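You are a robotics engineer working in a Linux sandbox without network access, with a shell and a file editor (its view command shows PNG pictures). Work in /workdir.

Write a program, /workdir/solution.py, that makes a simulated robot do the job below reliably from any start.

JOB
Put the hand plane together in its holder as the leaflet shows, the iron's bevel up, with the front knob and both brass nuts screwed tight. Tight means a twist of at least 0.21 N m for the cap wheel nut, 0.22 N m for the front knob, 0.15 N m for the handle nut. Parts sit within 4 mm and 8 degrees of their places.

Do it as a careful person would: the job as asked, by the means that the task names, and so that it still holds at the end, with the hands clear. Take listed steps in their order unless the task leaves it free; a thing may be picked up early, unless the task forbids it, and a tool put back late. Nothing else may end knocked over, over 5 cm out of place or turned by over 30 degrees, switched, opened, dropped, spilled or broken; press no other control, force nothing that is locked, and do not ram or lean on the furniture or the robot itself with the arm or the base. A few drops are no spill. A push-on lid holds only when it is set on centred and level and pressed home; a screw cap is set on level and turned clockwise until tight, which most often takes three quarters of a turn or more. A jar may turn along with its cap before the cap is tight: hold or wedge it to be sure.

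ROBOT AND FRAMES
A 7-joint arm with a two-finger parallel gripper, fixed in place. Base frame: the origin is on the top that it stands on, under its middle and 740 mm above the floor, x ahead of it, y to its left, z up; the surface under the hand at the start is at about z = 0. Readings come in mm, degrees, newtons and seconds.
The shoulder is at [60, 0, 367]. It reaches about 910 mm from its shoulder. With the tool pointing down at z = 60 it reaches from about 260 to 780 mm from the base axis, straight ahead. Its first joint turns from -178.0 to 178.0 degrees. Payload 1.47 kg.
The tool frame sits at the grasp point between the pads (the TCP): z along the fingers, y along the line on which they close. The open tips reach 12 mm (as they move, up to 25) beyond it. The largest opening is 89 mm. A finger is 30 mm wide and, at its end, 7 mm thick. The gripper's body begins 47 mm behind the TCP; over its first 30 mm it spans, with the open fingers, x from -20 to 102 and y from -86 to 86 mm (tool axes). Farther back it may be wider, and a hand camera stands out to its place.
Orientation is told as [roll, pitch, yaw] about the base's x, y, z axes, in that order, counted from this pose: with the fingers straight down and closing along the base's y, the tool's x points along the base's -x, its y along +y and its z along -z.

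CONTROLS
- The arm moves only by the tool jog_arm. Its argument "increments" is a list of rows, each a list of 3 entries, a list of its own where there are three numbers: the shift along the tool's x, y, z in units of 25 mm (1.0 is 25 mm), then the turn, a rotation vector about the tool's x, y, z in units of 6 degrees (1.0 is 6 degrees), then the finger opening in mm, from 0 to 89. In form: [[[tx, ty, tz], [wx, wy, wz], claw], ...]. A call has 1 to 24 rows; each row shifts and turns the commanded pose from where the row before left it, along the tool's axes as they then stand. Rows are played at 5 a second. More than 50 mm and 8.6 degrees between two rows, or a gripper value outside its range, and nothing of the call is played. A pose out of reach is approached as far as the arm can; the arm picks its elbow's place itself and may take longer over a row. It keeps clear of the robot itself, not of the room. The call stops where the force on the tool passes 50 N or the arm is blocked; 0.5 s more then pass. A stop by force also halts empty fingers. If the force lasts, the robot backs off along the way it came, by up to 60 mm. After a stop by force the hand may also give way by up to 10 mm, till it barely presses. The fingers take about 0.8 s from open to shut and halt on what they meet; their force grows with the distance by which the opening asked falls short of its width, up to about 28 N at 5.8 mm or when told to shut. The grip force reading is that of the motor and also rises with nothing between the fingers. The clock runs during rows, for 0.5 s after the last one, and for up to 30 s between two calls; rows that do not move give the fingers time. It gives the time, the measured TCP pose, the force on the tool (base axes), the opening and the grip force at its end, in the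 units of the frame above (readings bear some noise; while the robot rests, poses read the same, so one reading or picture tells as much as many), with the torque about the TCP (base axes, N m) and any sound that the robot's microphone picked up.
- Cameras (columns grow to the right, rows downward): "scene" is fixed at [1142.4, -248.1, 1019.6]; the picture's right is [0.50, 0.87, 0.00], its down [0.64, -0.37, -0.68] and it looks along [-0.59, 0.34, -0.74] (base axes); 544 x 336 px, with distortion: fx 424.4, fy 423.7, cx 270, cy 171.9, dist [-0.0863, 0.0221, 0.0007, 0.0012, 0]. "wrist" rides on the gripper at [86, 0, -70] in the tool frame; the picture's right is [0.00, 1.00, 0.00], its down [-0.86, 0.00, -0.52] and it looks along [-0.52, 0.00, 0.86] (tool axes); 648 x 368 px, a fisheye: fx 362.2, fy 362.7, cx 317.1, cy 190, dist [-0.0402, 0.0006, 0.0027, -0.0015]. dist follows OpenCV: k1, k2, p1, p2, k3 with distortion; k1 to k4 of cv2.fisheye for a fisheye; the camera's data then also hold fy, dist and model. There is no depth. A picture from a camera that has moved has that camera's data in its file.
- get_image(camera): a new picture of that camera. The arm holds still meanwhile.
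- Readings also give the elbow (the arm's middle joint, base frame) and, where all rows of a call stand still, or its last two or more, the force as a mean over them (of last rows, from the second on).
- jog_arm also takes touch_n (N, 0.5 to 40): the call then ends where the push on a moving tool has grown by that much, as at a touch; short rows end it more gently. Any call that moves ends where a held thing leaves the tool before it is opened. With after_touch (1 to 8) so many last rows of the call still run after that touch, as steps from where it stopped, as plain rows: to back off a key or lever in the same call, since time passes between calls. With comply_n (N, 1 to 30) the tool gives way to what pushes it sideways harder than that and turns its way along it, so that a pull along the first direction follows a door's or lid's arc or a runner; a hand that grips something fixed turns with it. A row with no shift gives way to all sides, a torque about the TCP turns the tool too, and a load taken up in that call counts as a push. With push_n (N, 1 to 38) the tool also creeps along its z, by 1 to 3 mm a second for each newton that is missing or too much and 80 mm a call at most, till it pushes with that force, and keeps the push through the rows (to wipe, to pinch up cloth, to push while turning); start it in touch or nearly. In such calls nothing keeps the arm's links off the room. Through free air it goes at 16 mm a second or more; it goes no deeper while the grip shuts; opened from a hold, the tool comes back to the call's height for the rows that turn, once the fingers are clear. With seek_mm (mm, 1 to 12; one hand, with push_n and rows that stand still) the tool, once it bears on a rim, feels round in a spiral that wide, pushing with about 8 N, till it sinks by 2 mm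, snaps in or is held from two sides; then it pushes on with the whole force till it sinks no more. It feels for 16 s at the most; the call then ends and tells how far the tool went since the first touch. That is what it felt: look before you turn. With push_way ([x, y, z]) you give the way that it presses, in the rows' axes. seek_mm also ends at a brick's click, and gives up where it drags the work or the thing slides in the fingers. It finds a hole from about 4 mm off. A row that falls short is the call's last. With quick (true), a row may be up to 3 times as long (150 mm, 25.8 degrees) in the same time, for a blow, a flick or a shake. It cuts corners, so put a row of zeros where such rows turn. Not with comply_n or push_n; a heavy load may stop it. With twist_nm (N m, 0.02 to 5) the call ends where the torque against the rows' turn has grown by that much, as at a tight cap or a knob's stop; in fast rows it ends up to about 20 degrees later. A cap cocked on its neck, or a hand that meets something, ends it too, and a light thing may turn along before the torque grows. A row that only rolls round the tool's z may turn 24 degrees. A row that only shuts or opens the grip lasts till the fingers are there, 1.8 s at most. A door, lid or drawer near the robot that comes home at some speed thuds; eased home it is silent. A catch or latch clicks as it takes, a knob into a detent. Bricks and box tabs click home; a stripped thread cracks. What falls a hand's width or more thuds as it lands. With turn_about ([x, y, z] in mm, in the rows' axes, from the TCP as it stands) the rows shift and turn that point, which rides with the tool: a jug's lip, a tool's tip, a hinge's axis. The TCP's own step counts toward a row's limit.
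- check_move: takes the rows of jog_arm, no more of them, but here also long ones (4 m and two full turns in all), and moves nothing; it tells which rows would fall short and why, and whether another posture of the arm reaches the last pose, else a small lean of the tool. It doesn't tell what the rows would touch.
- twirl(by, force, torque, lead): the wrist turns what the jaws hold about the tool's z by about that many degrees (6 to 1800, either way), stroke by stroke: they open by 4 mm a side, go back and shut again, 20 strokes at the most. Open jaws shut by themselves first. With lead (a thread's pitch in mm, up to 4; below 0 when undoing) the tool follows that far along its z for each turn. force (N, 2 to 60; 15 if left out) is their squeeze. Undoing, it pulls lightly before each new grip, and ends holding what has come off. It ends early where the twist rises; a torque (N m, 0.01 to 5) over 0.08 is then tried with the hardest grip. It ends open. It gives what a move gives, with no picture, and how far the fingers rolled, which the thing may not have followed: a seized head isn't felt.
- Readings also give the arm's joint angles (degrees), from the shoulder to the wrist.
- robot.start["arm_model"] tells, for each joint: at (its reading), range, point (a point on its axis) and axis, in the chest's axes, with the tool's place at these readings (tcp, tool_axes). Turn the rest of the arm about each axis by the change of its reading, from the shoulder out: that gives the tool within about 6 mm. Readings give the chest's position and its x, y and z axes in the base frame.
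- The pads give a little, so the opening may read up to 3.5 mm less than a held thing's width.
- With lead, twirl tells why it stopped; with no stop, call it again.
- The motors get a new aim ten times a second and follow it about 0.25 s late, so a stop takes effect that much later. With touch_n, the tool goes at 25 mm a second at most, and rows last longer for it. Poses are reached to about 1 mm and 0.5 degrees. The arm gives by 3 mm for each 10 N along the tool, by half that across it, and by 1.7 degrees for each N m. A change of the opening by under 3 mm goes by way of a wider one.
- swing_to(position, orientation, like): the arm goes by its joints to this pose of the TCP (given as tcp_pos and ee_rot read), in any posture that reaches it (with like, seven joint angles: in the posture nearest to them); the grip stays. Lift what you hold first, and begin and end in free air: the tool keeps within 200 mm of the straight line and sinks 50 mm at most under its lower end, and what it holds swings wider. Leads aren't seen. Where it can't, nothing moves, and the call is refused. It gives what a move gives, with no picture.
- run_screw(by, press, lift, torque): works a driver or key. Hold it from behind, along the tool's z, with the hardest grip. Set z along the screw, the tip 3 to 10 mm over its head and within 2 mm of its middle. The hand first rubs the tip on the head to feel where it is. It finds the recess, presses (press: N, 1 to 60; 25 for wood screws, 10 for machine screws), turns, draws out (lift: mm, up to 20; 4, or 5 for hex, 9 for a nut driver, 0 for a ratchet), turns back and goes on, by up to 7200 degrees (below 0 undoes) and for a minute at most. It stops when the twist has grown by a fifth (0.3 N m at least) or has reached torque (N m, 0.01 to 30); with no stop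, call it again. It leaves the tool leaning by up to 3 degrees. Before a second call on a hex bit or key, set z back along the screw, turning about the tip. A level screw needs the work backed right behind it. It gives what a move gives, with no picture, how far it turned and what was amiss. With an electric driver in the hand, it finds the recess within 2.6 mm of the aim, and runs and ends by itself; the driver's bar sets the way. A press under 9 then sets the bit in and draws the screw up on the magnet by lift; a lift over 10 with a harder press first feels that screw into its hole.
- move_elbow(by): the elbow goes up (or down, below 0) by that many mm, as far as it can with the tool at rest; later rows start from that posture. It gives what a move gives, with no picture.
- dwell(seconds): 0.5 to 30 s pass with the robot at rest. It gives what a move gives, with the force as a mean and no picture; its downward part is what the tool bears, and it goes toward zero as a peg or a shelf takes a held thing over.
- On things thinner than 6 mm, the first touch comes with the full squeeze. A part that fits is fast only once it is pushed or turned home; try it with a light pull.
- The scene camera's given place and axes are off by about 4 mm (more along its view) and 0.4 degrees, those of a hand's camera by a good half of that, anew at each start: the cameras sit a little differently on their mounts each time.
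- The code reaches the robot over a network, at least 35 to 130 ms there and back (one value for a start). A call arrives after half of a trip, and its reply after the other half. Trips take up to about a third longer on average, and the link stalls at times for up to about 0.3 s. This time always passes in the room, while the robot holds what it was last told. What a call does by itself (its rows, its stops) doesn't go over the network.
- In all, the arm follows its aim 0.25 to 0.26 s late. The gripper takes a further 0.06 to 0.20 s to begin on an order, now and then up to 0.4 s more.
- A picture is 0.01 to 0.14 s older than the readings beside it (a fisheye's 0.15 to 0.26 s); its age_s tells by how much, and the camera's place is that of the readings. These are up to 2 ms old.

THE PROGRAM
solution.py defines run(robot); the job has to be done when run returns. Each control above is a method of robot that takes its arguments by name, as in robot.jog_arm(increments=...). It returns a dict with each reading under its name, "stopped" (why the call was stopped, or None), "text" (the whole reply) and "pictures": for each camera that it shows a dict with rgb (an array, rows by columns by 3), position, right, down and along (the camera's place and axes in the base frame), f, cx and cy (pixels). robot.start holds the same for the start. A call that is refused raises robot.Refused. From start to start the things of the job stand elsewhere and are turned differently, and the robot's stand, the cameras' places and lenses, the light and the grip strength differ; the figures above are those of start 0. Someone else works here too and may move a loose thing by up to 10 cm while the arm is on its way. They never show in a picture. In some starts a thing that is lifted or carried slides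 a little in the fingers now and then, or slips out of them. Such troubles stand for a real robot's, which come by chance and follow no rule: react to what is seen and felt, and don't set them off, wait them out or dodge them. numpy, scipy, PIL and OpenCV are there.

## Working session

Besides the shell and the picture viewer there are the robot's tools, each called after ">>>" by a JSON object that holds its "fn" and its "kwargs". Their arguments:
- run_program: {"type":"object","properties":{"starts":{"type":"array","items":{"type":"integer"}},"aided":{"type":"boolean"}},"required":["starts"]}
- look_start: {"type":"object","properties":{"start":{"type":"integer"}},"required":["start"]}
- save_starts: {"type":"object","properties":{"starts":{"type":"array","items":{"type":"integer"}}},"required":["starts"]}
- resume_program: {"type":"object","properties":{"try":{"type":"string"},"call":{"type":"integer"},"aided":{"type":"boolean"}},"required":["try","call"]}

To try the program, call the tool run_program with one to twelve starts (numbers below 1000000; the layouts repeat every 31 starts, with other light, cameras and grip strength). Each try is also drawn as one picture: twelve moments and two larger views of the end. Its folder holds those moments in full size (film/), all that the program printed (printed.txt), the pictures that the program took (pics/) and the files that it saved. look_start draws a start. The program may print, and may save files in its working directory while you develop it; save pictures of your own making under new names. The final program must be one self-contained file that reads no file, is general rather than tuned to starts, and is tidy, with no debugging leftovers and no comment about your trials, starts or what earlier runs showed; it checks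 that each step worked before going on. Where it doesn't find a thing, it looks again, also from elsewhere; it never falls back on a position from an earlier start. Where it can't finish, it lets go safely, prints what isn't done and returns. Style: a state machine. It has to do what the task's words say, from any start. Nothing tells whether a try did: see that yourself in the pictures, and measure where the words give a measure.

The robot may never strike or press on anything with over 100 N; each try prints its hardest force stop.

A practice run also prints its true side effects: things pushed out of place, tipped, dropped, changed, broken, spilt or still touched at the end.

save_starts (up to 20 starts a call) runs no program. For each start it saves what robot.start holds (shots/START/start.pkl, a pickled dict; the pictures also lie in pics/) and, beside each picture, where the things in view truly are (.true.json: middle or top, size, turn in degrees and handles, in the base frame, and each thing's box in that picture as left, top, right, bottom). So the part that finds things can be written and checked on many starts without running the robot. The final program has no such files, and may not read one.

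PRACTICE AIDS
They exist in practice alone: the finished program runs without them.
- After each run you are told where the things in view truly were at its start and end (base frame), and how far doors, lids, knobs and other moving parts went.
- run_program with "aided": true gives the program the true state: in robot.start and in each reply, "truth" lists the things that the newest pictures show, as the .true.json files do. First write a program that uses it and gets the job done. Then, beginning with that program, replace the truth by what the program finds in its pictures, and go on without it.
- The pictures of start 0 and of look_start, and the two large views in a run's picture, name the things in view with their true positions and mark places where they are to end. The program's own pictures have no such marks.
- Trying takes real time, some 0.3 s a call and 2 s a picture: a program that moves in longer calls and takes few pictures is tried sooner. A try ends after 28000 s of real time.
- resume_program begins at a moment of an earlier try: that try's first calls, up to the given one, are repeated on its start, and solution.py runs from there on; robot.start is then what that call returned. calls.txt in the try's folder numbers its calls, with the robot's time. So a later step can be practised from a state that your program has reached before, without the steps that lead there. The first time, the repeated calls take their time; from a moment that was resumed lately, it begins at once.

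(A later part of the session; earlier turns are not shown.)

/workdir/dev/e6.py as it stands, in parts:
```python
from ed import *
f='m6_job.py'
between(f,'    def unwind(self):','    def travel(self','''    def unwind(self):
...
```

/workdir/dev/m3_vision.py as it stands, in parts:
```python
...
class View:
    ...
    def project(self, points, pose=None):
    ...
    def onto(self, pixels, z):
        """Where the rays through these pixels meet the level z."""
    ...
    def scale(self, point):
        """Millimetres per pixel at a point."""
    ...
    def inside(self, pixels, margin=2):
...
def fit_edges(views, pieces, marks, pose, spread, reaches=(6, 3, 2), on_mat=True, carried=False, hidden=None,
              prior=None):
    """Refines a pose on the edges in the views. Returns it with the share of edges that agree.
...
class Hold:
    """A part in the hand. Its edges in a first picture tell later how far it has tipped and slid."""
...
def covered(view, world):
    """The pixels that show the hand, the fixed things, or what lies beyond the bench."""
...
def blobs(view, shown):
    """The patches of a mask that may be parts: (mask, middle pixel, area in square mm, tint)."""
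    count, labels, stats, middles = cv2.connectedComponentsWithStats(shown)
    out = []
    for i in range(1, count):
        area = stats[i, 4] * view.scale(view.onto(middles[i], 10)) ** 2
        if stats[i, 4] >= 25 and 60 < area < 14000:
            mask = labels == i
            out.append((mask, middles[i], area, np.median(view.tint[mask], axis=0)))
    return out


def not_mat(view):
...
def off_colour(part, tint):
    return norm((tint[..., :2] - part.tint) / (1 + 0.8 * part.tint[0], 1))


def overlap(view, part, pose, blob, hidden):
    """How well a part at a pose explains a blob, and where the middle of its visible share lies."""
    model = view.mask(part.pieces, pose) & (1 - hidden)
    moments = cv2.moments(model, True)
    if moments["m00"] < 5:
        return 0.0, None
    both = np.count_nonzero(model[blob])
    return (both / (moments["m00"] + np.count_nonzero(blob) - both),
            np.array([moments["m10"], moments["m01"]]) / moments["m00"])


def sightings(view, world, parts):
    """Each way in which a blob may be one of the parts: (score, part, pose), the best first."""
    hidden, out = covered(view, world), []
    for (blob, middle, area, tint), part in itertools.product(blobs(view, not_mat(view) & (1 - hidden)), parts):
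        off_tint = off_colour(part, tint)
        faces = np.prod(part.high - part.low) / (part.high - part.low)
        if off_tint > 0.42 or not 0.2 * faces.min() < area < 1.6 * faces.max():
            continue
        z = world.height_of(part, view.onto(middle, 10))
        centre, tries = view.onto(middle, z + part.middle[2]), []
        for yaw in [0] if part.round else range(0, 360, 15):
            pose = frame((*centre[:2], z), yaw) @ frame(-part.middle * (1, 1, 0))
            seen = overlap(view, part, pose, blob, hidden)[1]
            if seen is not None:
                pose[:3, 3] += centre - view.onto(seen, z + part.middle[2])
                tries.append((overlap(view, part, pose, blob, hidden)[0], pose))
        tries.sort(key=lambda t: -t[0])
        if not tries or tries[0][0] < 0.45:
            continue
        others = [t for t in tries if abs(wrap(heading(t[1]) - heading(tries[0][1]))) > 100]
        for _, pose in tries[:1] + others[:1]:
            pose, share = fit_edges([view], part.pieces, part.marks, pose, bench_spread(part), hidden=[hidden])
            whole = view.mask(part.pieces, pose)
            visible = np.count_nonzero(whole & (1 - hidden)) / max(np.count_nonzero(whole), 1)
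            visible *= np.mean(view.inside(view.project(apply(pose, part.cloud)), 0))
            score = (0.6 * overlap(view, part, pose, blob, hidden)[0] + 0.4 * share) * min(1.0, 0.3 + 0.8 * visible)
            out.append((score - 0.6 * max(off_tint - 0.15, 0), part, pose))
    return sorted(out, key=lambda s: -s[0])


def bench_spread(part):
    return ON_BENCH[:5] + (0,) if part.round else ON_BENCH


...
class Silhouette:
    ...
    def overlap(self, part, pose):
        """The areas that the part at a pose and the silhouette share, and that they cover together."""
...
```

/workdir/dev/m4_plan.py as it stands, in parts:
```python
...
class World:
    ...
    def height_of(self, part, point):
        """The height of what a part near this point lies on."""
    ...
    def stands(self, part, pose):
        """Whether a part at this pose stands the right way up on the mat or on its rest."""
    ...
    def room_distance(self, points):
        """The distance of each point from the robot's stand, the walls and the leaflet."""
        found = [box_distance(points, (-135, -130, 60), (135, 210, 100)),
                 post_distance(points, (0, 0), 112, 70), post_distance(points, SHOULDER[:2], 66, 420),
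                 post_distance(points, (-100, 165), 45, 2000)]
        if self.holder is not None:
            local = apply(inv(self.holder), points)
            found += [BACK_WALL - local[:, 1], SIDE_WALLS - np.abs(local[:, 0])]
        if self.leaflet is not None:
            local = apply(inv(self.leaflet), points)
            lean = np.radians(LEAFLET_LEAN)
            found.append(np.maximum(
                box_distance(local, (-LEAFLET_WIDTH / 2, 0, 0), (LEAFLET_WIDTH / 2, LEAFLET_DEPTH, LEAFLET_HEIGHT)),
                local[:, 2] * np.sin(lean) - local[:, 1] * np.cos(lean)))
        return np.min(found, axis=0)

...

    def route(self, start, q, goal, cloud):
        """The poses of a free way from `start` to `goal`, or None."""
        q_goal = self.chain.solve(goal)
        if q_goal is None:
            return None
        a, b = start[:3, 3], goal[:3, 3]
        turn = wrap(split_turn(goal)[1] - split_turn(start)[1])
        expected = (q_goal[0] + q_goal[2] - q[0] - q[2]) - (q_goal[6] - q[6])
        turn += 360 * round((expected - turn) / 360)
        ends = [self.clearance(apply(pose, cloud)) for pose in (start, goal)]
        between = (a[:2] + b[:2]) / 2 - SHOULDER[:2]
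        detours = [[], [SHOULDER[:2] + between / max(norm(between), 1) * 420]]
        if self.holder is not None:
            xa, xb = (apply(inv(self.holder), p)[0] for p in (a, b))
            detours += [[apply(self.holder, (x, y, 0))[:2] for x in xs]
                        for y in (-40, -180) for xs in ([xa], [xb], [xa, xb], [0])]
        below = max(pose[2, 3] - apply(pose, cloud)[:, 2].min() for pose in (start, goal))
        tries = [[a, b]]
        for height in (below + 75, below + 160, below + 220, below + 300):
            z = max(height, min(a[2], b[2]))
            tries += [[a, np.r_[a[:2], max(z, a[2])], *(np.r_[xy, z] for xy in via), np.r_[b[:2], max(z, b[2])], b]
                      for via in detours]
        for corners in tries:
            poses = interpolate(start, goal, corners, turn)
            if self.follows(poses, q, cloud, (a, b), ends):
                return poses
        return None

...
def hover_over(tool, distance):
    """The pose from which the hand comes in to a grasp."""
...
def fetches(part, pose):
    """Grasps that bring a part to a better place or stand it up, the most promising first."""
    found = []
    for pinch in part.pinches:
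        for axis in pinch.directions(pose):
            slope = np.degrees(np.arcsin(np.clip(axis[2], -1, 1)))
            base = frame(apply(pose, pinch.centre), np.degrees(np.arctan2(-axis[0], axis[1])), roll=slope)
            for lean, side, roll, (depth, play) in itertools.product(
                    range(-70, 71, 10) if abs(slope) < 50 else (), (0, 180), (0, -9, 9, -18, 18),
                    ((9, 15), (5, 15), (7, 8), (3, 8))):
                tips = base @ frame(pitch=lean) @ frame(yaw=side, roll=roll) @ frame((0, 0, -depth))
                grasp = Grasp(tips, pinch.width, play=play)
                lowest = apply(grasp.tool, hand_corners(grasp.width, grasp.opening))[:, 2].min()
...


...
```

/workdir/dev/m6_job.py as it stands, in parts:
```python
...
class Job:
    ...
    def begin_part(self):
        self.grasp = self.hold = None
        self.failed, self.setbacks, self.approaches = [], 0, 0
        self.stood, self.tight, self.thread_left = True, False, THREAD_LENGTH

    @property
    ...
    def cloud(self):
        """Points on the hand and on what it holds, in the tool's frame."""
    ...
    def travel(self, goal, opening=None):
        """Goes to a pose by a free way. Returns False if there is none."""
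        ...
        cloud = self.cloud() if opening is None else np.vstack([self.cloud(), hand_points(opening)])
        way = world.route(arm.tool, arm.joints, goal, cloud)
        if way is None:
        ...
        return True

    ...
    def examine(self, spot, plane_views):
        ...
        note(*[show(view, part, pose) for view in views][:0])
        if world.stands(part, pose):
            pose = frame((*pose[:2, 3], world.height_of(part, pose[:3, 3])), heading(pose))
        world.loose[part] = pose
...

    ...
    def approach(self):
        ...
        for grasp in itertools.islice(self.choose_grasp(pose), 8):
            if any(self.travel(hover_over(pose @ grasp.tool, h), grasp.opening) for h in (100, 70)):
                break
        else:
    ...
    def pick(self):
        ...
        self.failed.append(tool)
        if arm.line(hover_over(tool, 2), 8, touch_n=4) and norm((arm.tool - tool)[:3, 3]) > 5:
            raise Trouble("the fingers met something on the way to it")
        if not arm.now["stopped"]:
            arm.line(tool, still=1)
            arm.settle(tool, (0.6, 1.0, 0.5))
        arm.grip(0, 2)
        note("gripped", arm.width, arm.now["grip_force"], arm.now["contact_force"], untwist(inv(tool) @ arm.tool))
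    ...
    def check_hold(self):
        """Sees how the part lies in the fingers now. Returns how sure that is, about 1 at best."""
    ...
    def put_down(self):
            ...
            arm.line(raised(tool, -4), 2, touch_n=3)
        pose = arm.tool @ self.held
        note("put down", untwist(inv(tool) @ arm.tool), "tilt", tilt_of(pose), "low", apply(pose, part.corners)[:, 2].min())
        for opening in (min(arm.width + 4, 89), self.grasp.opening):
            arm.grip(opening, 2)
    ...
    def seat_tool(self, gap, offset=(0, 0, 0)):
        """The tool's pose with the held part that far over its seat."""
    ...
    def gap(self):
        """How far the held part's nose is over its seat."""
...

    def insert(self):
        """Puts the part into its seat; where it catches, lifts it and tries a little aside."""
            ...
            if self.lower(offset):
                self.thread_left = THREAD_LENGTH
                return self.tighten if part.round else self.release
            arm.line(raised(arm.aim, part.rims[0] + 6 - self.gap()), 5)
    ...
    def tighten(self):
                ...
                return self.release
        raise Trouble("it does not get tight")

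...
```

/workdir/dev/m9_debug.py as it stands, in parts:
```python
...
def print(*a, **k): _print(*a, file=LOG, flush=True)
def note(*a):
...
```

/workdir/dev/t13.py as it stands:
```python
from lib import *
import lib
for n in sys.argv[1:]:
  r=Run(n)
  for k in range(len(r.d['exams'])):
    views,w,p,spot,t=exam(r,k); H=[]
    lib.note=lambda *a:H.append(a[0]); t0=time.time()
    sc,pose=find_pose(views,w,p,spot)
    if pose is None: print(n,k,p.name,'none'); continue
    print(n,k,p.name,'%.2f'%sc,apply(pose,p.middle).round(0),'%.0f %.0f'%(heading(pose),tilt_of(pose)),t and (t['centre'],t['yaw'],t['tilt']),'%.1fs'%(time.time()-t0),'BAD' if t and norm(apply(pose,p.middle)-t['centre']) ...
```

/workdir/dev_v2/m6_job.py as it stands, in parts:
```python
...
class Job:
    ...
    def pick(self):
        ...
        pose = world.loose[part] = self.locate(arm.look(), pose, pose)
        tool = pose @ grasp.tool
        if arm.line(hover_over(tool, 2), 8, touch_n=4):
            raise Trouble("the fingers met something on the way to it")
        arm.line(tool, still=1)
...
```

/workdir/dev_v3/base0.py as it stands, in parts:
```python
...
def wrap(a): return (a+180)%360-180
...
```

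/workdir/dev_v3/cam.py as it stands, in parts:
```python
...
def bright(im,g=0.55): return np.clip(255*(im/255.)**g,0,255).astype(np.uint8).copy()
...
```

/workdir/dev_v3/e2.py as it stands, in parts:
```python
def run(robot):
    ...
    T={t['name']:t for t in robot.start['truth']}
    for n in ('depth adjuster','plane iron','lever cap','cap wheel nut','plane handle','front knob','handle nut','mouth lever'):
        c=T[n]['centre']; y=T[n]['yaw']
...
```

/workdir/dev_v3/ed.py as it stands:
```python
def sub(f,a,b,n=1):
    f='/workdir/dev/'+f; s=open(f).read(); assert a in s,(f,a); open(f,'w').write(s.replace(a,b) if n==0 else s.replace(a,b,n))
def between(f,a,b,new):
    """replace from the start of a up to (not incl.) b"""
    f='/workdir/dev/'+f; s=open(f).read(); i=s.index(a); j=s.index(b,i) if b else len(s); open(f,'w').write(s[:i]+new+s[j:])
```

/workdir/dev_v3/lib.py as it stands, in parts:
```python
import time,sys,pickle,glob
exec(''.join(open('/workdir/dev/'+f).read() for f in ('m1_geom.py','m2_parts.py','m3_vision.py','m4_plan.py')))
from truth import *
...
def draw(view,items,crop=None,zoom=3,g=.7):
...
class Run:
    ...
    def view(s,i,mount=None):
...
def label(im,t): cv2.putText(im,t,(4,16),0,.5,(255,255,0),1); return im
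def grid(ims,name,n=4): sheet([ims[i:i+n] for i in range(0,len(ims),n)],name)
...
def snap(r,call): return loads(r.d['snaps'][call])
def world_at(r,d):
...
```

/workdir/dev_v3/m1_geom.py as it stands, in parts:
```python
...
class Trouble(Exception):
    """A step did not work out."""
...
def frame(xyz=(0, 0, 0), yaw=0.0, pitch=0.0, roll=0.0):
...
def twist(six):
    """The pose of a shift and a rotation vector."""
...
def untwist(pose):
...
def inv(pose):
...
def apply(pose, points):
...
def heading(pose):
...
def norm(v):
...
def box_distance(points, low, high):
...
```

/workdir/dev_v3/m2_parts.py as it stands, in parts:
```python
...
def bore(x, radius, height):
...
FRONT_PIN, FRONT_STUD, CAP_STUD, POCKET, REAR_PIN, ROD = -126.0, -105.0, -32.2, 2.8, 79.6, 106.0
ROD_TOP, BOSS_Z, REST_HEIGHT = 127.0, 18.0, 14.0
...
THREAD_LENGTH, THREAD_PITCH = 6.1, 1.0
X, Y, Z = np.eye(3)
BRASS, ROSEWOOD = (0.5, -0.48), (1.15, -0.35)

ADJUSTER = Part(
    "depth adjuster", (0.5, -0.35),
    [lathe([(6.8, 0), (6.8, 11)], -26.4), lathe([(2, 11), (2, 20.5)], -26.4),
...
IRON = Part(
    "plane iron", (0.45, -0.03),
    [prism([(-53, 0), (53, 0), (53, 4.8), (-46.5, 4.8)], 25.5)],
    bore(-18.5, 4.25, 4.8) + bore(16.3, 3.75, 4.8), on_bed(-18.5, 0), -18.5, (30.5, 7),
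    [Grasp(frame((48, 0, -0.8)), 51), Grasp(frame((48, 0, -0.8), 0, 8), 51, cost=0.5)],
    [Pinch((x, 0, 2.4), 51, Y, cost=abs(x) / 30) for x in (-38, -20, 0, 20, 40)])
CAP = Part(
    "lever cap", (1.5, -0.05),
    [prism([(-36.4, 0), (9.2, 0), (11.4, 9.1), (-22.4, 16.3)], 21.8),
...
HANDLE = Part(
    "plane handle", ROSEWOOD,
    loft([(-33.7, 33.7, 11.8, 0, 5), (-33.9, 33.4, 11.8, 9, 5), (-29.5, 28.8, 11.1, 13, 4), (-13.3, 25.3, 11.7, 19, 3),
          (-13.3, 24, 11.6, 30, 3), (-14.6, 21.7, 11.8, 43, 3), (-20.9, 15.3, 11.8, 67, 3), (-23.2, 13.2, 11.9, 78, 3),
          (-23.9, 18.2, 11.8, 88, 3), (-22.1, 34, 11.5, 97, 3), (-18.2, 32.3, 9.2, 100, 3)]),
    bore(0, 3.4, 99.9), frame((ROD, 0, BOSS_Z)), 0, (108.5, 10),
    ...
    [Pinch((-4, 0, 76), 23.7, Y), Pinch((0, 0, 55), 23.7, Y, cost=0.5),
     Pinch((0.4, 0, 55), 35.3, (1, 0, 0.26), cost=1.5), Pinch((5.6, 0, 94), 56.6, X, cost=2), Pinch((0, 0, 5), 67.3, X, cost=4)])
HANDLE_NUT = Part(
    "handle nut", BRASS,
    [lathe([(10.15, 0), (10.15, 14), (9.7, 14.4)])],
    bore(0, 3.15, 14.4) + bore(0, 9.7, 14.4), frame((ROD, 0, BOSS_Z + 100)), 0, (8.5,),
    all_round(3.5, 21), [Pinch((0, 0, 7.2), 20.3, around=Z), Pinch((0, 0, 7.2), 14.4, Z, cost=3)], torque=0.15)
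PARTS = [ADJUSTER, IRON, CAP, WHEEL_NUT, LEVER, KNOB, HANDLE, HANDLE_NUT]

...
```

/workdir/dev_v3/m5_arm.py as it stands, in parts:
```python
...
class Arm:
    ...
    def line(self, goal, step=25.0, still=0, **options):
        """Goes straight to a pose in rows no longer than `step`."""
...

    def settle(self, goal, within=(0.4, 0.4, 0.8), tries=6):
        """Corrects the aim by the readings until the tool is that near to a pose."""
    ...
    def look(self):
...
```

```bash
cd /workdir/dev; tail -22 ../runs/025_start11/log.txt | cut -c1-150;  cat > t15.py <<'E'
from lib import *
ims=[]
def crop(r,i,c):
    v=r.view(i); px=v.project(np.array(c,float)); h=int(17/v.scale(np.array(c,float))); x,y=np.round(px).astype(int)
    im=np.pad(bright(v.rgb,.8),((99,99),(99,99),(0,0)))[y+99-h:y+99+h,x+99-h:x+99+h]
    return label(cv2.resize(im,(250,250),interpolation=cv2.INTER_CUBIC),'%d.%d'%(r.start,i))
for n,lo in (('25.13',131),('25.11',141)):
    r=Run(n)
    for i in range(lo,len(r)):
        d=r.d['views'][i]; t=d['truth'].get('handle nut')
        if t and d['state'].startswith(('approach','pick','search')) and r.view(i).inside(r.view(i).project(np.array(t['centre']))) and r.view(i).scale(np.array(t['centre']))<.8:
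            im=crop(r,i,t['centre']); cv2.putText(im,'tilt %d'%t['tilt'],(4,240),0,.5,(255,255,0),1); ims.append(im)
grid(ims[:24],'o',6)
E
python3 t15.py
```

```text
   located [559.51  38.15] -100.74 0.88
[634 t=1049 v156] pick handle nut
   located [559.54  37.91] -100.74 0.86
   gripped 20.90 28.20 [0.4, -0.3, 0.1] [ 0.05 -0.95  0.35  0.1   0.2   0.16]
      truth handle nut [560.0, 39.0, 8.0] 161.0 180 [0.0, 15.0]
   lifted 20.90 [1.2, -0.1, 0.3]
[641 t=1058 v158] carry handle nut
[642 t=1063 v158] insert handle nut
      truth-held [-0.2 -0.1  0.7] yaw -98 tilt 180/0
   hold 0.00 0.00 match 0.93 width 20.90 gap 24.10
   rim 8.50 [0.06 0.31 3.1 ] [-0.2, 0.7, -1.3]
      truth-held [-0.  -0.   0.7] yaw -99 tilt 180/0
   hold 0.00 0.00 match 1.05 width 20.90 gap 3.10
[650 t=1070 v160] tighten handle nut
   turned 100.00
[653 t=1084 v160] release handle nut
[655 t=1092 v160] inspect handle nut
      truth handle nut [606.0, 250.0, 125.0] 5.0 180 [118.0, 133.0]
   seated [-0.04 -0.22  0.1  -0.09  0.1  -0.  ] 0.84 3
The plane is assembled.
END calls 663 t 1102.8 pictures 163 cpu 75
FITTED 8 troubles 2
(1012, 1518, 3)
```

View /workdir/pics/o.png

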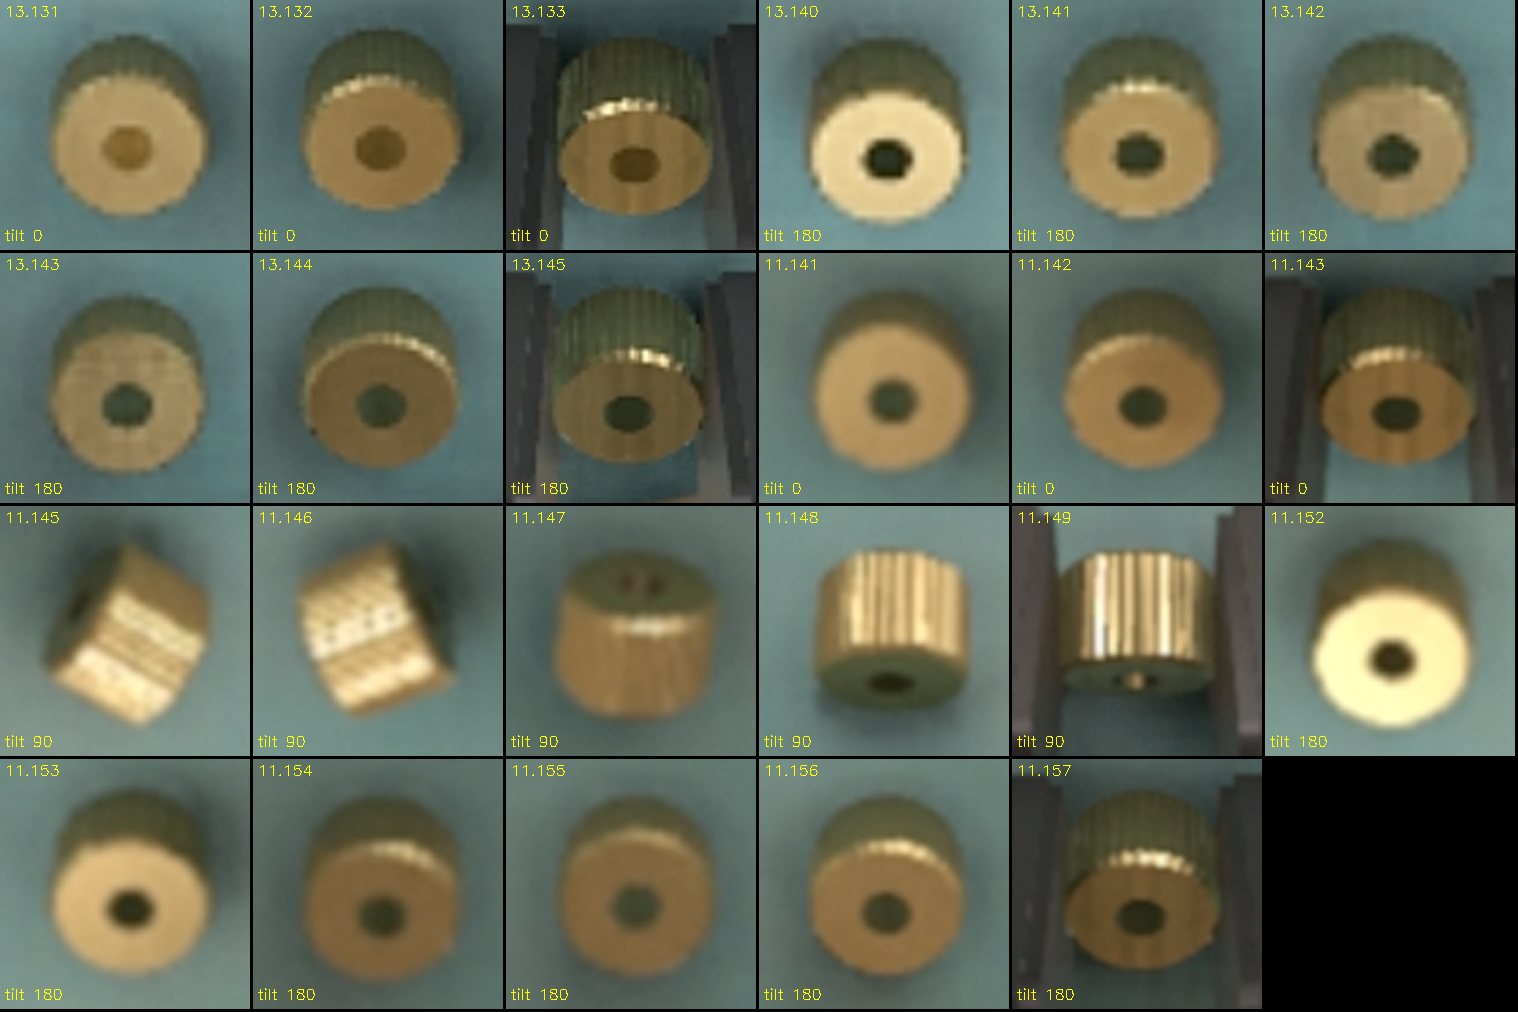

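```bash
cd /workdir/dev; grep -h -A1 "rim 8.50\|rim 10.00\|rim 13.00" ../runs/022_start*/log.txt ../runs/025_start*/log.txt | grep "rim" | awk '{print $2, $0}' | cut -c1-70 | sort | awk '{printf "%s | ", $0} NR%3==0{print ""}' | sed 's/   rim [0-9.]*//g' | head -24; cat > e8.py <<'E'
from ed import *
f='m4_plan.py'
sub(f,'''        found = [box_distance(points, (-135, -130, 60), (135, 210, 100)),
''','''        found = [box_distance(points, (-135, -130, 60), (135, 210, 100)) - 7,
''')
sub(f,'''        tries = [[a, b]]
''','''        back = (a - b) * (1, 1, 0) / max(norm((a - b)[:2]), 130)
        tries = [[a, np.r_[b[:2], a[2]] + d * back, b + d * back, b] for d in (100, 130) if low and b[2] > a[2] + 25]
        tries.append([a, b])
''')
sub(f,'''    def route(self, start, q, goal, cloud):
        """The poses of a free way from `start` to `goal`, or None."""''','''    def route(self, start, q, goal, cloud, low):
        """The poses of a free way from `start` to `goal`, or None. A `low` way rises as late as it can."""''')
sub(f,"((9, 15), (5, 15), (7, 8), (3, 8))):","((13, 15), (9, 15), (5, 15), (7, 8), (3, 8))):")
f='m5_arm.py'
sub(f,'''    def settle(self''','''    def reaches(self, goal):
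        """Whether the robot would go straight to a pose."""
        step = untwist(inv(self.aim) @ goal)
        row = [(step[:3] / 25).tolist(), (step[3:] / 6).tolist(), float(self.claw)]
        return "fall short" not in self.robot.check_move(increments=[row])["text"]

    def settle(self''')
f='m6_job.py'
sub(f,"world.route(arm.tool, arm.joints, goal, cloud)","world.route(arm.tool, arm.joints, goal, cloud, self.hold is not None)")
sub(f,'''            if any(self.travel(hover_over(pose @ grasp.tool, h), grasp.opening) for h in (100, 70)):
''','''            tool = pose @ grasp.tool
            if any(self.travel(hover_over(tool, h), grasp.opening) for h in (100, 70)) and arm.reaches(tool):
''')
sub(f,'''        if arm.line(hover_over(tool, 2), 8, touch_n=4) and norm((arm.tool - tool)[:3, 3]) > 5:
            raise Trouble("the fingers met something on the way to it")
        if not arm.now["stopped"]:
            arm.line(tool, still=1)
            arm.settle(tool, (0.6, 1.0, 0.5))
''','''        if not arm.line(hover_over(tool, 2), 8, touch_n=4):
            arm.line(tool, still=1)
            arm.settle(tool, (0.6, 1.0, 0.5))
        if norm((arm.tool - tool)[:3, 3]) > 5:
            note("short", untwist(inv(tool) @ arm.tool), arm.now["contact_force"])
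            raise Trouble("the fingers did not get to it")
''')
sub(f,'''        self.stood, self.tight, self.thread_left = True, False, THREAD_LENGTH
''','''        self.stood, self.tight, self.thread_left, self.axis = True, False, THREAD_LENGTH, Z
''')
sub(f,'''        if world.stands(part, pose):
            pose = frame((*pose[:2, 3], world''','''        if part is HANDLE_NUT and pose[:3, 2] @ self.axis < 0:
            pose = pose @ NUT_REVERSED
        self.axis = pose[:3, 2]
        if world.stands(part, pose):
            pose = frame((*pose[:2, 3], world''')
sub(f,'''        pose = arm.tool @ self.held
        note("put down"''','''        pose = arm.tool @ self.held
        self.axis = pose[:3, 2]
        note("put down"''')
sub(f,'''                self.thread_left = THREAD_LENGTH
                return self.tighten''','''                self.thread_left, self.axis = THREAD_LENGTH, Z
                if part is HANDLE_NUT and self.gap() < THREAD_LENGTH - 2:
                    self.hold = Hold(arm.look(), part, self.held @ NUT_REVERSED)
                    raise Trouble("it meets no thread, so it is upside down")
                return self.tighten''')
sub(f,'''        raise Trouble("it does not get tight")''','''        self.axis = -self.axis
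        raise Trouble("it does not get tight")''')
f='m2_parts.py'
sub(f,'''PARTS = [ADJ''','''# The handle nut looks the same either way up, but takes the thread one way only.
NUT_REVERSED = frame((0, 0, 14.4), roll=180)
PARTS = [ADJ''')
sub(f,"bore(0, 3.15, 14.4) + bore(0, 9.7, 14.4), frame((ROD, 0, BOSS_Z + 100)), 0, (8.5,),","bore(0, 3.15, 14.4) + bore(0, 9.7, 14.4), frame((ROD, 0, BOSS_Z + 100)), 0, (8.5,),")
sub(f,"(1, 0, 0.26), cost=1.5)","(1, 0, 0.26), cost=3)")
E
python3 e8.py; cat t_plan.py; grep -A8 "^\[57[0-9] .*pick plane handle" ../runs/025_start7/log.txt | cut -c1-200
```

```text
8.50  [ 0.05 -0.13  5.9 ] [-3.8, 2.4, 5.9] | 8.50  [-0.05 -0.42  5.5 ] [-0.6, -1.1, 2.3] | 8.50  [-0.06 -0.04  5.6 ] [-1.4, -0.2, 2.4] | 
8.50  [-0.18  0.12  5.9 ] [-3.5, -0.5, 3.7] | 8.50  [-0.27  0.65  5.9 ] [-0.3, -1.0, 1.8] | 8.50  [0.06 0.31 3.1 ] [-0.2, 0.7, -1.3] | 
8.50  [0.12 0.06 5.3 ] [-0.4, -0.3, -1.0] | from lib import *
def desc(pose,g):
    T=pose@g.tool; lean,yaw=split_turn(T); c,turns=releases(p,inv(g.tool),g); k=c.argmin(); P=turns[k]@inv(g.tool)
    return 'w%.0f lean%.0f cost%.1f c%.1f -> tilt%.0f drop%.1f lean%.0f'%(g.width,norm(lean),g.cost,pad_contact(p,g),tilt_of(P),apply(P,p.corners)[:,2].min(),tilt_of(turns[k]@DOWN))
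if __name__=='__main__':
  for s in range(31):
    w=world_of(s); o=[]; t0=time.time()
    for p in PARTS:
        pose=w.loose[p]
        g=[g for g in p.grasps if can_pick(w,p,pose,g)]
        if not g:
            f=next((g for g in fetches(p,pose) if can_pick(w,p,pose,g)),None)
            o.append('%s: %s'%(p.name[-6:],f and desc(pose,f)))
        elif not p.round and g[0] is not p.grasps[0]: o.append(p.name+'*')
        del w.loose[p]; w.fitted.append(p)
    print(s,'%.1fs'%(time.time()-t0),'; '.join(o))
[578 t=972 v135] pick plane handle
   located [ 499.18 -256.71] -71.41 0.74
    #581 stopped stopped in row 6: the force on the tool changed by
   TROUBLE pick plane handle the fingers met something on the way to it
plane handle: the fingers met something on the way to it
[581 t=976 v136] recover plane handle
[584 t=981 v136] search plane handle
      truth plane handle [451.0, -272.0, 12.0] -73.0 90 [0.0, 24.0]
   examine [ 454.83 -272.67   10.  ]
```

```bash
cd /workdir/dev; cat > e9.py <<'E'
from ed import *
f='m6_job.py'
sub(f,'''                if part is HANDLE_NUT and self.gap() < THREAD_LENGTH - 2:
                    self.hold = Hold(arm.look(), part, self.held @ NUT_REVERSED)
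                    raise Trouble("it meets no thread, so it is upside down")
''','''                if part is HANDLE_NUT:
                    self.feel_thread(offset)
''')
sub(f,'''    def insert(self):''','''    def feel_thread(self, offset):
        """Presses the handle nut lightly on its thread. If it slides past, it is upside down."""
        self.arm.line(self.seat_tool(THREAD_LENGTH - 5, offset), 0.5, touch_n=5)
        self.check_hold()
        if self.gap() < THREAD_LENGTH - 2.5:
            self.hold = Hold(self.arm.look(), self.part, self.held @ NUT_REVERSED)
            raise Trouble("it is upside down")

    def insert(self):''')
E
python3 e9.py; cat > t16.py <<'E'
"""benchmark of sightings on survey / approach views with truth"""
from lib import *
import collections,multiprocessing as mp
def one(n):
    r=Run(n); out=[]; snaps=sorted(r.d['snaps'])
    for i,d in enumerate(r.d['views']):
        if not d['state'].startswith(('survey','approach')) or not d['truth']: continue
        k=[c for c in snaps if c<d['call']]
        s=snap(r,k[-1]); w=world_at(r,s)
        if w.holder is None: continue
        v=r.view(i,s['arm']['mount']); want=[p for p in PARTS if p not in w.fitted]
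        if d['state'].startswith('approach'): want=want[:1]
        S=sightings(v,w,want)
        for p in want:
            t=d['truth'].get(p.name)
            if not t: continue
            c=np.array(t['centre']); good=[(sc,norm((apply(q,p.middle)-c)[:2])) for sc,pp,q in S if pp is p and norm((apply(q,p.middle)-c)[:2])<12 and (p.round or abs(wrap(heading(q)-t['yaw']))<15)]
            bad=[sc for sc,pp,q in S if pp is p and not(norm((apply(q,p.middle)-c)[:2])<12 and (p.round or abs(wrap(heading(q)-t['yaw']))<15))]
            out.append((n,i,d['state'].split()[0],p.name,max(good)[0] if good else 0,max(bad,default=0),max(good)[1] if good else 0))
    return out
if __name__=='__main__':
    runs=[re.sub(r'.*/0*(\d+)_start',r'\1.',x) for pat in (sys.argv[1:] or ['022','025']) for x in sorted(glob.glob('/workdir/runs/%s_*'%pat))]
    R=[o for x in mp.Pool(2).map(one,runs) for o in x]
    for p in PARTS:
        A=[o for o in R if o[3]==p.name and o[2]=='approach' and not (o[0]=='25.12' and o[1]>25) and not (o[0]=='25.8' and o[1]>25)]
        g=np.sort([o[4] for o in A]); print(p.name[-8:],'approach',len(A),'good',g[:4],'med %.2f'%np.median(g),'bad',np.sort([o[5] for o in A])[-3:],'lost',[(o[0],o[1]) for o in A if o[4]<max(o[5],.5)][:5])
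        B=collections.defaultdict(lambda:[0,0])
        for o in R:
            if o[3]==p.name and o[2]=='survey': b=B[o[0]]; b[0]=max(b[0],o[4]); b[1]=max(b[1],o[5])
        print('   survey good',np.sort([b[0] for b in B.values()])[:4],'bad',np.sort([b[1] for b in B.values()])[-3:],'lost',[(k,np.round(b,2).tolist()) for k,b in B.items() if b[0]<max(b[1],.6)])
E
time python3 t16.py
```

```text
adjuster approach 21 good [0.34 0.35 0.37 0.42] med 0.65 bad [0.5  0.56 0.62] lost [('25.12', 13), ('25.12', 18), ('25.12', 23), ('25.8', 13), ('25.8', 20)]
   survey good [0.7  0.73 0.73 0.74] bad [0.44 0.44 0.46] lost []
ane iron approach 39 good [0.71 0.71 0.72 0.72] med 0.94 bad [0.82 0.82 0.85] lost [('22.10', 19), ('22.10', 21), ('22.3', 19), ('22.5', 23), ('22.7', 24)]
   survey good [0.82 0.83 0.88 0.9 ] bad [0.88 0.88 0.89] lost []
ever cap approach 12 good [0.86 0.87 0.87 0.88] med 0.89 bad [0.48 0.49 0.5 ] lost []
   survey good [0.78 0.85 0.88 0.89] bad [0.59 0.6  0.6 ] lost []
heel nut approach 10 good [0.83 0.86 0.86 0.89] med 0.93 bad [0.35 0.43 0.43] lost []
   survey good [0.77 0.83 0.84 0.84] bad [0.53 0.53 0.56] lost []
th lever approach 17 good [0.92 0.92 0.94 0.94] med 0.96 bad [0.67 0.68 0.73] lost []
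   survey good [0.   0.   0.77 0.78] bad [0.7  0.71 0.72] lost [('22.5', [0.0, 0.53]), ('25.13', [0.0, 0.55])]
ont knob approach 14 good [0.9  0.9  0.91 0.92] med 0.94 bad [0.   0.27 0.32] lost []
   survey good [0.87 0.9  0.91 0.91] bad [0.45 0.47 0.75] lost []
e handle approach 39 good [0.67 0.7  0.7  0.72] med 0.83 bad [0.79 0.8  0.81] lost [('22.3', 60), ('22.3', 62), ('22.3', 64), ('22.3', 66), ('22.3', 68)]
   survey good [0.71 0.74 0.77 0.81] bad [0.7  0.73 0.74] lost []
ndle nut approach 15 good [0.8  0.9  0.9  0.91] med 0.93 bad [0.   0.   0.29] lost []
   survey good [0.76 0.81 0.84 0.84] bad [0.57 0.61 0.7 ] lost []
real	1m2.518s
user	1m53.045s
sys	0m0.552s
```

```bash
cd /workdir/dev; cat > t15.py <<'E'
from lib import *
ims=[]
for n,i,p in (('22.10',19,IRON),('22.3',19,IRON),('22.5',23,IRON),('22.7',24,IRON),('22.3',60,HANDLE),('22.3',62,HANDLE)):
    r=Run(n); d=r.d['views'][i]; s=snap(r,max(k for k in r.d['snaps'] if k<d['call'])); w=world_at(r,s); v=r.view(i)
    S=sightings(v,w,[p]); t=d['truth'][p.name]; print(n,t['centre'],t['yaw'],t['tilt'],[(round(float(s[0]),2),s[2][:3,3].round(1),round(heading(s[2]))) for s in S[:2]], w.rest[:3,3])
    ims.append(draw(v,[(p.pieces,p.marks,s[2],c) for s,c in zip(S[:2],((255,0,0),(0,0,255)))],crop=480,zoom=2))
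grid(ims,'o',3)
E
python3 t15.py; grep -m3 stock ../runs/025_start13/log.txt ../runs/022_start5/log.txt | cut -c1-260
```

```text
22.10 [138.0, 522.0, 16.0] -103.0 0 [(0.72, array([137.1, 515.8,  14. ]), 76), (0.71, array([136.7, 514.1,  14. ]), -104)] [139.2  519.03   0.  ]
22.3 [820.0, -86.0, 16.0] 172.0 0 [(0.74, array([813.7, -85.8,  14. ]), -8), (0.72, array([811.9, -85.5,  14. ]), 172)] [815.08 -90.53   0.  ]
22.5 [391.0, 141.0, 3.0] 68.0 0 [(0.73, array([392.9, 146. ,   0. ]), -112), (0.72, array([391.5, 142.6,   0. ]), 68)] [212.84 180.49   0.  ]
22.7 [188.0, -21.0, 16.0] -37.0 0 [(0.81, array([185.1, -18.7,  14. ]), 143), (0.77, array([185. , -18.7,  14. ]), -37)] [186.41 -22.74   0.  ]
22.3 [203.0, -344.0, 50.0] 3.0 0 [(0.78, array([ 201.5, -344.6,    0. ]), -176), (0.75, array([ 201.4, -344.6,    0. ]), 3)] [815.08 -90.53   0.  ]
22.3 [203.0, -344.0, 50.0] 3.0 0 [(0.79, array([ 202.3, -344. ,    0. ]), -175), (0.77, array([ 201.8, -344.1,    0. ]), 4)] [815.08 -90.53   0.  ]
(966, 1449, 3)
../runs/025_start13/log.txt:   stock lever cap 0.94 mouth lever 0.93 lever cap 0.92- cap wheel nut 0.91 plane iron 0.90 plane handle 0.90 cap wheel nut 0.89- cap wheel nut 0.88- handle nut 0.87 front knob 0.87 front knob 0.87- plane iron 0.86- plane iron 0.85-
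../runs/025_start13/log.txt:   stock cap wheel nut 0.93 depth adjuster 0.86
../runs/025_start13/log.txt:   stock mouth lever 0.94 handle nut 0.85 depth adjuster 0.66 mouth lever 0.56-
../runs/022_start5/log.txt:   stock plane iron 0.99 cap wheel nut 0.94 cap wheel nut 0.92- lever cap 0.91 plane iron 0.90- plane handle 0.90 plane iron 0.90- front knob 0.90 front knob 0.89- lever cap 0.89- depth adjuster 0.89 handle nut 0.89 depth adjuster 0.
../runs/022_start5/log.txt:   stock lever cap 0.87 depth adjuster 0.70 mouth lever 0.52- mouth lever 0.51-
../runs/022_start5/log.txt:   stock plane iron 0.93 mouth lever 0.90 lever cap 0.85 plane iron 0.79- lever cap 0.54-
```

View /workdir/pics/o.png

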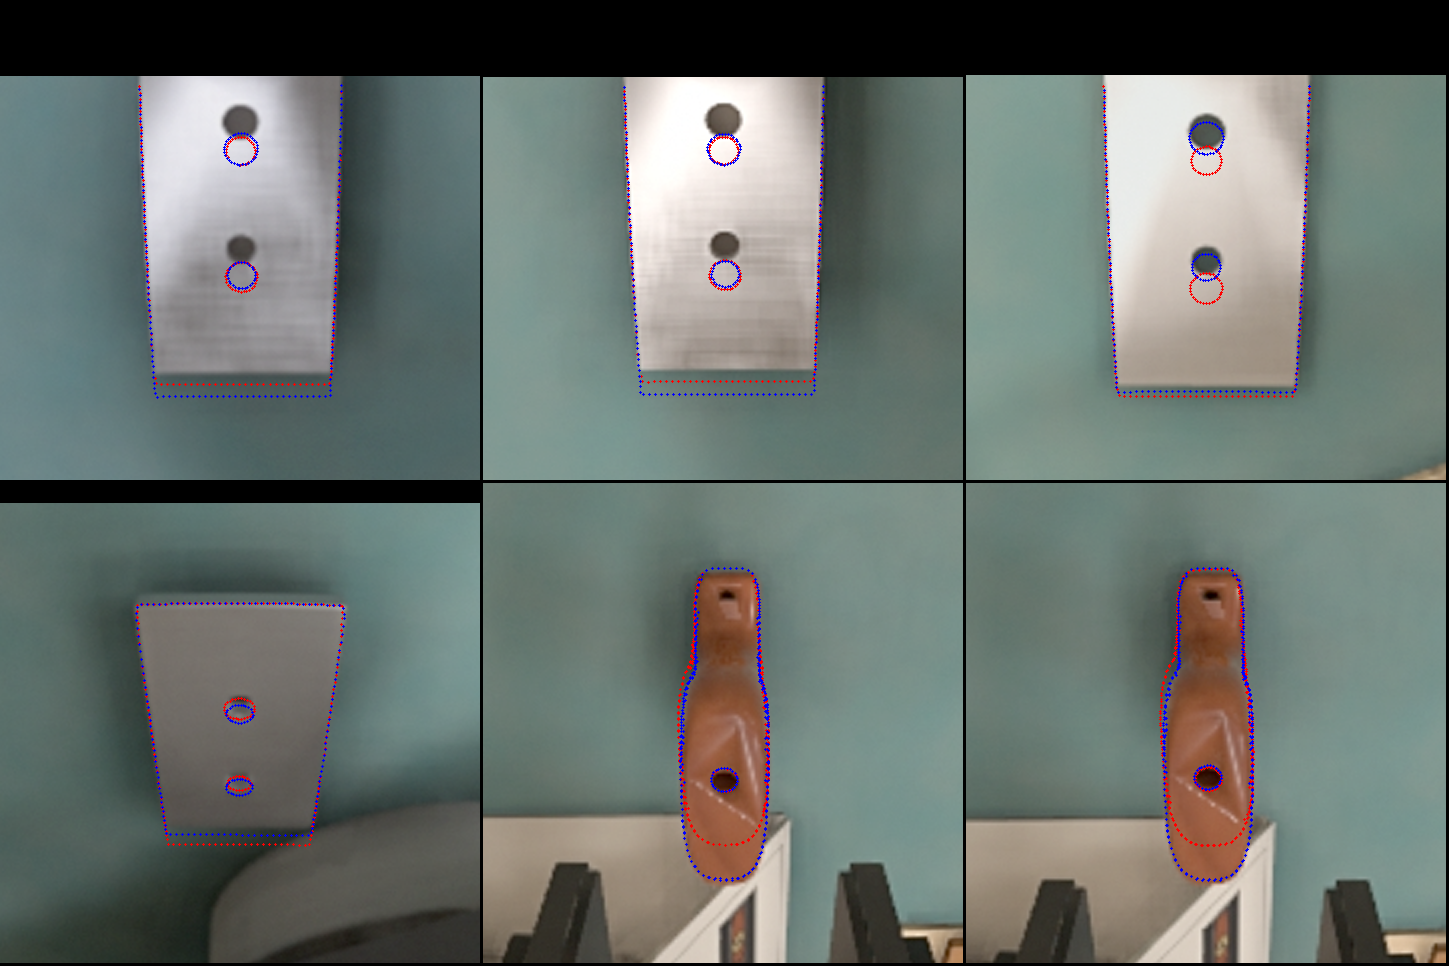

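```bash
cd /workdir/dev; cat > e10.py <<'E'
from ed import *
f='m3_vision.py'
between(f,'def overlap(view','def bench_spread','''def overlap(view, part, pose, blob, hidden):
    """How well a part at a pose explains a blob, from 0 to 1."""
    model = view.mask(part.pieces, pose) > hidden
    return np.count_nonzero(model & blob) / np.count_nonzero(model | blob)


def cover(view, part, pose, blob, hidden):
    """Shifts and turns a standing part till it covers a blob best."""
    best = overlap(view, part, pose, blob, hidden)
    for step in (6, 3, 1.5):
        moves = [twist(way * step * np.eye(6)[i]) for i in (0, 1, 5)[:3 - part.round] for way in (1, -1)]
        for _ in range(5):
            score, moved = max(((overlap(view, part, pose @ move, blob, hidden), pose @ move) for move in moves),
                               key=lambda tried: tried[0])
            if score <= best:
                break
            best, pose = score, moved
    return pose


def sightings(view, world, parts):
    """Each way in which a blob may be one of the parts, standing: (score, part, pose), the best first."""
    hidden, out = covered(view, world), []
    for (blob, middle, area, tint), part in itertools.product(blobs(view, not_mat(view) & (1 - hidden)), parts):
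        off_tint = off_colour(part, tint)
        faces = np.prod(part.high - part.low) / (part.high - part.low)
        if off_tint > 0.42 or not 0.2 * faces.min() < area < 1.6 * faces.max():
            continue
        z, centre = world.height_of(part, view.onto(middle, 10)), part.cloud.mean(0)
        tries = [frame(view.onto(middle, z + centre[2]), yaw) @ frame(-centre) for yaw in range(0, 360, 360 if part.round else 15)]
        tries.sort(key=lambda pose: -overlap(view, part, pose, blob, hidden))
        if overlap(view, part, tries[0], blob, hidden) < 0.35:
            continue
        others = [pose for pose in tries if abs(wrap(heading(pose) - heading(tries[0]))) > 100]
        for pose in tries[:1] + others[:1]:
            pose, share = fit_edges([view], part.pieces, part.marks, cover(view, part, pose, blob, hidden),
                                    bench_spread(part), (4, 3, 2), hidden=[hidden])
            whole = view.mask(part.pieces, pose)
            visible = np.count_nonzero(whole > hidden) / max(np.count_nonzero(whole), 1)
            visible *= np.mean(view.inside(view.project(apply(pose, part.cloud)), 0))
            score = (0.6 * overlap(view, part, pose, blob, hidden) + 0.4 * share) * min(1.0, 0.3 + 0.8 * visible)
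            out.append((score - 0.6 * max(off_tint - 0.15, 0), part, pose))
    return sorted(out, key=lambda s: -s[0])


''')
sub(f,'''        area = stats[i, 4] * view.scale(view.onto(middles[i], 10)) ** 2
        if stats[i, 4] >= 25 and 60 < area < 14000:
            mask = labels == i
            out.append((mask, middles[i], area, np.median(view.tint[mask], axis=0)))
''','''        scale = view.scale(view.onto(middles[i], 10))
        area = stats[i, 4] * scale ** 2
        if stats[i, 4] >= 25 and 60 < area < 14000 and scale < 1.9:
            mask = labels == i
            out.append((mask, middles[i], area, view.tint[mask].mean(0)))
''')
E
python3 e10.py; cat > t17.py <<'E'
from lib import *
import collections
T=collections.defaultdict(list)
for x in sorted(glob.glob('/workdir/runs/02[25]_*')):
    r=Run(re.sub(r'.*/0*(\d+)_start',r'\1.',x)); snaps=sorted(r.d['snaps'])
    for i,d in enumerate(r.d['views']):
        if not d['state'].startswith(('survey','approach','search')) or not d['truth'] or i%2: continue
        s=snap(r,[c for c in snaps if c<d['call']][-1]); w=world_at(r,s)
        if w.holder is None: continue
        v=r.view(i); B=blobs(v,not_mat(v)&(1-covered(v,w)))
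        for p in PARTS:
            t=d['truth'].get(p.name)
            if t and p not in w.fitted:
                for m,mid,a,tint in B:
                    if norm(v.project(np.array(t['centre']))-mid)*v.scale(np.array(t['centre']))<10 and v.inside(mid,30): T[p].append(tint[:2])
for p in PARTS: A=np.array(T[p]); print(p.name,len(A),p.tint,np.percentile(A,[2,50,98],axis=0).T.ravel(),'off98 %.2f'%np.percentile(off_colour(p,A),98))
E
python3 t17.py
```

```text
depth adjuster 110 [ 0.5  -0.35] [ 0.25  0.32  0.35 -0.27 -0.2  -0.12] off98 0.29
plane iron 83 [ 0.45 -0.03] [ 0.28  0.3   0.33 -0.05 -0.02  0.02] off98 0.14
lever cap 53 [ 1.5  -0.05] [ 0.95  1.    1.08 -0.11 -0.09 -0.07] off98 0.25
cap wheel nut 106 [ 0.5  -0.48] [ 0.22  0.28  0.43 -0.44 -0.3   0.  ] off98 0.51
mouth lever 115 [ 0.5  -0.48] [ 0.26  0.36  0.44 -0.43 -0.36 -0.04] off98 0.47
front knob 97 [ 1.15 -0.35] [ 0.59  0.63  0.75 -0.33 -0.25 -0.22] off98 0.32
plane handle 82 [ 1.15 -0.35] [ 0.63  0.72  0.78 -0.35 -0.28 -0.19] off98 0.30
handle nut 118 [ 0.5  -0.48] [ 0.23  0.3   0.38 -0.41 -0.35 -0.11] off98 0.40
```

```bash
cd /workdir/dev; cat > e11.py <<'E'
from ed import *
f='m2_parts.py'
sub(f,"BRASS, ROSEWOOD = (0.5, -0.48), (1.15, -0.35)","BRASS, ROSEWOOD = (0.31, -0.28), (0.68, -0.27)")
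sub(f,'"depth adjuster", (0.5, -0.35)','"depth adjuster", (0.32, -0.2)')
sub(f,'"plane iron", (0.45, -0.03)','"plane iron", (0.3, -0.02)')
sub(f,'"lever cap", (1.5, -0.05)','"lever cap", (1.0, -0.09)')
f='m3_vision.py'
sub(f,"norm((tint[..., :2] - part.tint) / (1 + 0.8 * part.tint[0], 1))","norm((tint[..., :2] - part.tint) / (0.6 + 0.6 * part.tint[0], 1))")
E
python3 e11.py; time python3 t16.py; python3 t13.py 24.18 23.2 25.7 25.11 25.13 | awk '{print $1,$2,$3,$4,$5,$NF}' | tr '\n' ';'
```

```text
adjuster approach 21 good [0.76 0.77 0.77 0.78] med 0.83 bad [0.58 0.58 0.67] lost []
   survey good [0.75 0.79 0.8  0.81] bad [0.61 0.62 0.62] lost []
ane iron approach 39 good [0.76 0.76 0.76 0.77] med 0.94 bad [0.84 0.85 0.85] lost [('22.7', 24), ('25.11', 23), ('25.13', 27), ('25.13', 28), ('25.13', 29)]
   survey good [0.82 0.85 0.89 0.9 ] bad [0.88 0.89 0.9 ] lost []
ever cap approach 12 good [0.89 0.89 0.9  0.9 ] med 0.92 bad [0.52 0.53 0.54] lost []
   survey good [0.8  0.9  0.91 0.91] bad [0.61 0.62 0.62] lost []
heel nut approach 10 good [0.89 0.91 0.92 0.93] med 0.94 bad [0.41 0.44 0.5 ] lost []
   survey good [0.85 0.86 0.87 0.87] bad [0.52 0.52 0.62] lost []
th lever approach 17 good [0.8  0.87 0.91 0.91] med 0.94 bad [0.67 0.68 0.74] lost []
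   survey good [0.   0.85 0.89 0.89] bad [0.73 0.74 0.74] lost [('22.5', [0.0, 0.55])]
ont knob approach 14 good [0.92 0.92 0.93 0.94] med 0.95 bad [0.34 0.39 0.44] lost []
   survey good [0.94 0.96 0.96 0.96] bad [0.47 0.49 0.77] lost []
e handle approach 39 good [0.77 0.77 0.78 0.78] med 0.86 bad [0.82 0.82 0.85] lost [('22.3', 60), ('22.3', 64), ('22.3', 68), ('22.3', 70), ('22.3', 72)]
   survey good [0.   0.79 0.85 0.87] bad [0.77 0.77 0.78] lost [('25.11', [0.0, 0.47])]
ndle nut approach 15 good [0.89 0.9  0.9  0.9 ] med 0.94 bad [0.34 0.4  0.4 ] lost []
   survey good [0.83 0.86 0.86 0.86] bad [0.61 0.67 0.69] lost []
24.18 0 plane iron 0.89 2.6s;24.18 1 plane iron 0.90 2.5s;24.18 2 plane iron 0.91 0.8s;24.18 3 lever cap 0.93 2.7s;24.18 4 lever cap 0.95 0.9s;24.18 5 cap wheel nut 2.7s;24.18 6 cap wheel nut 1.3s;24.18 7 cap wheel nut 1.3s;24.18 8 cap wheel nut 1.2s;24.18 9 mouth lever 0.90 2.7s;23.2 0 depth adjuster none none;23.2 1 depth adjuster 0.66 2.5s;23.2 2 depth adjuster 0.74 1.2s;23.2 3 depth adjuster 0.77 1.4s;23.2 4 depth adjuster 0.78 1.6s;23.2 5 plane iron 0.93 2.9s;23.2 6 lever cap 0.96 1.0s;23.2 7 cap wheel nut 2.9s;23.2 8 cap wheel nut 0.8s;23.2 9 cap wheel nut 0.9s;23.2 10 cap wheel nut 0.9s;25.7 0 mouth lever 0.89 1.0s;25.7 1 front knob 0.16 BAD;25.7 2 front knob 0.94 1.2s;25.7 3 front knob 0.99 1.2s;25.7 4 front knob 0.88 3.0s;25.7 5 plane handle 0.74 3.4s;25.7 6 plane handle 0.74 3.6s;25.7 7 plane handle 0.74 3.0s;25.7 8 plane handle 0.89 1.4s;25.7 9 handle nut 0.29 BAD;25.7 10 handle nut -0.04 BAD;25.7 11 handle nut -0.05 BAD;25.7 12 handle nut 0.20 BAD;25.11 0 mouth lever 0.91 1.2s;25.11 1 front knob 0.97 2.6s;25.11 2 front knob 0.86 2.9s;25.11 3 plane handle 0.83 3.2s;25.11 4 plane handle 0.82 3.2s;25.11 5 plane handle 0.91 1.3s;25.11 6 handle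 nut 0.88 1.2s;25.11 7 handle nut 0.94 1.2s;25.13 0 mouth lever 0.94 0.9s;25.13 1 front knob 0.98 1.0s;25.13 2 front knob 0.86 2.3s;25.13 3 plane handle 0.86 1.3s;25.13 4 handle nut 0.23 BAD;25.13 5 handle nut 0.93 1.1s;
real	0m54.430s
user	1m38.200s
sys	0m0.411s
```

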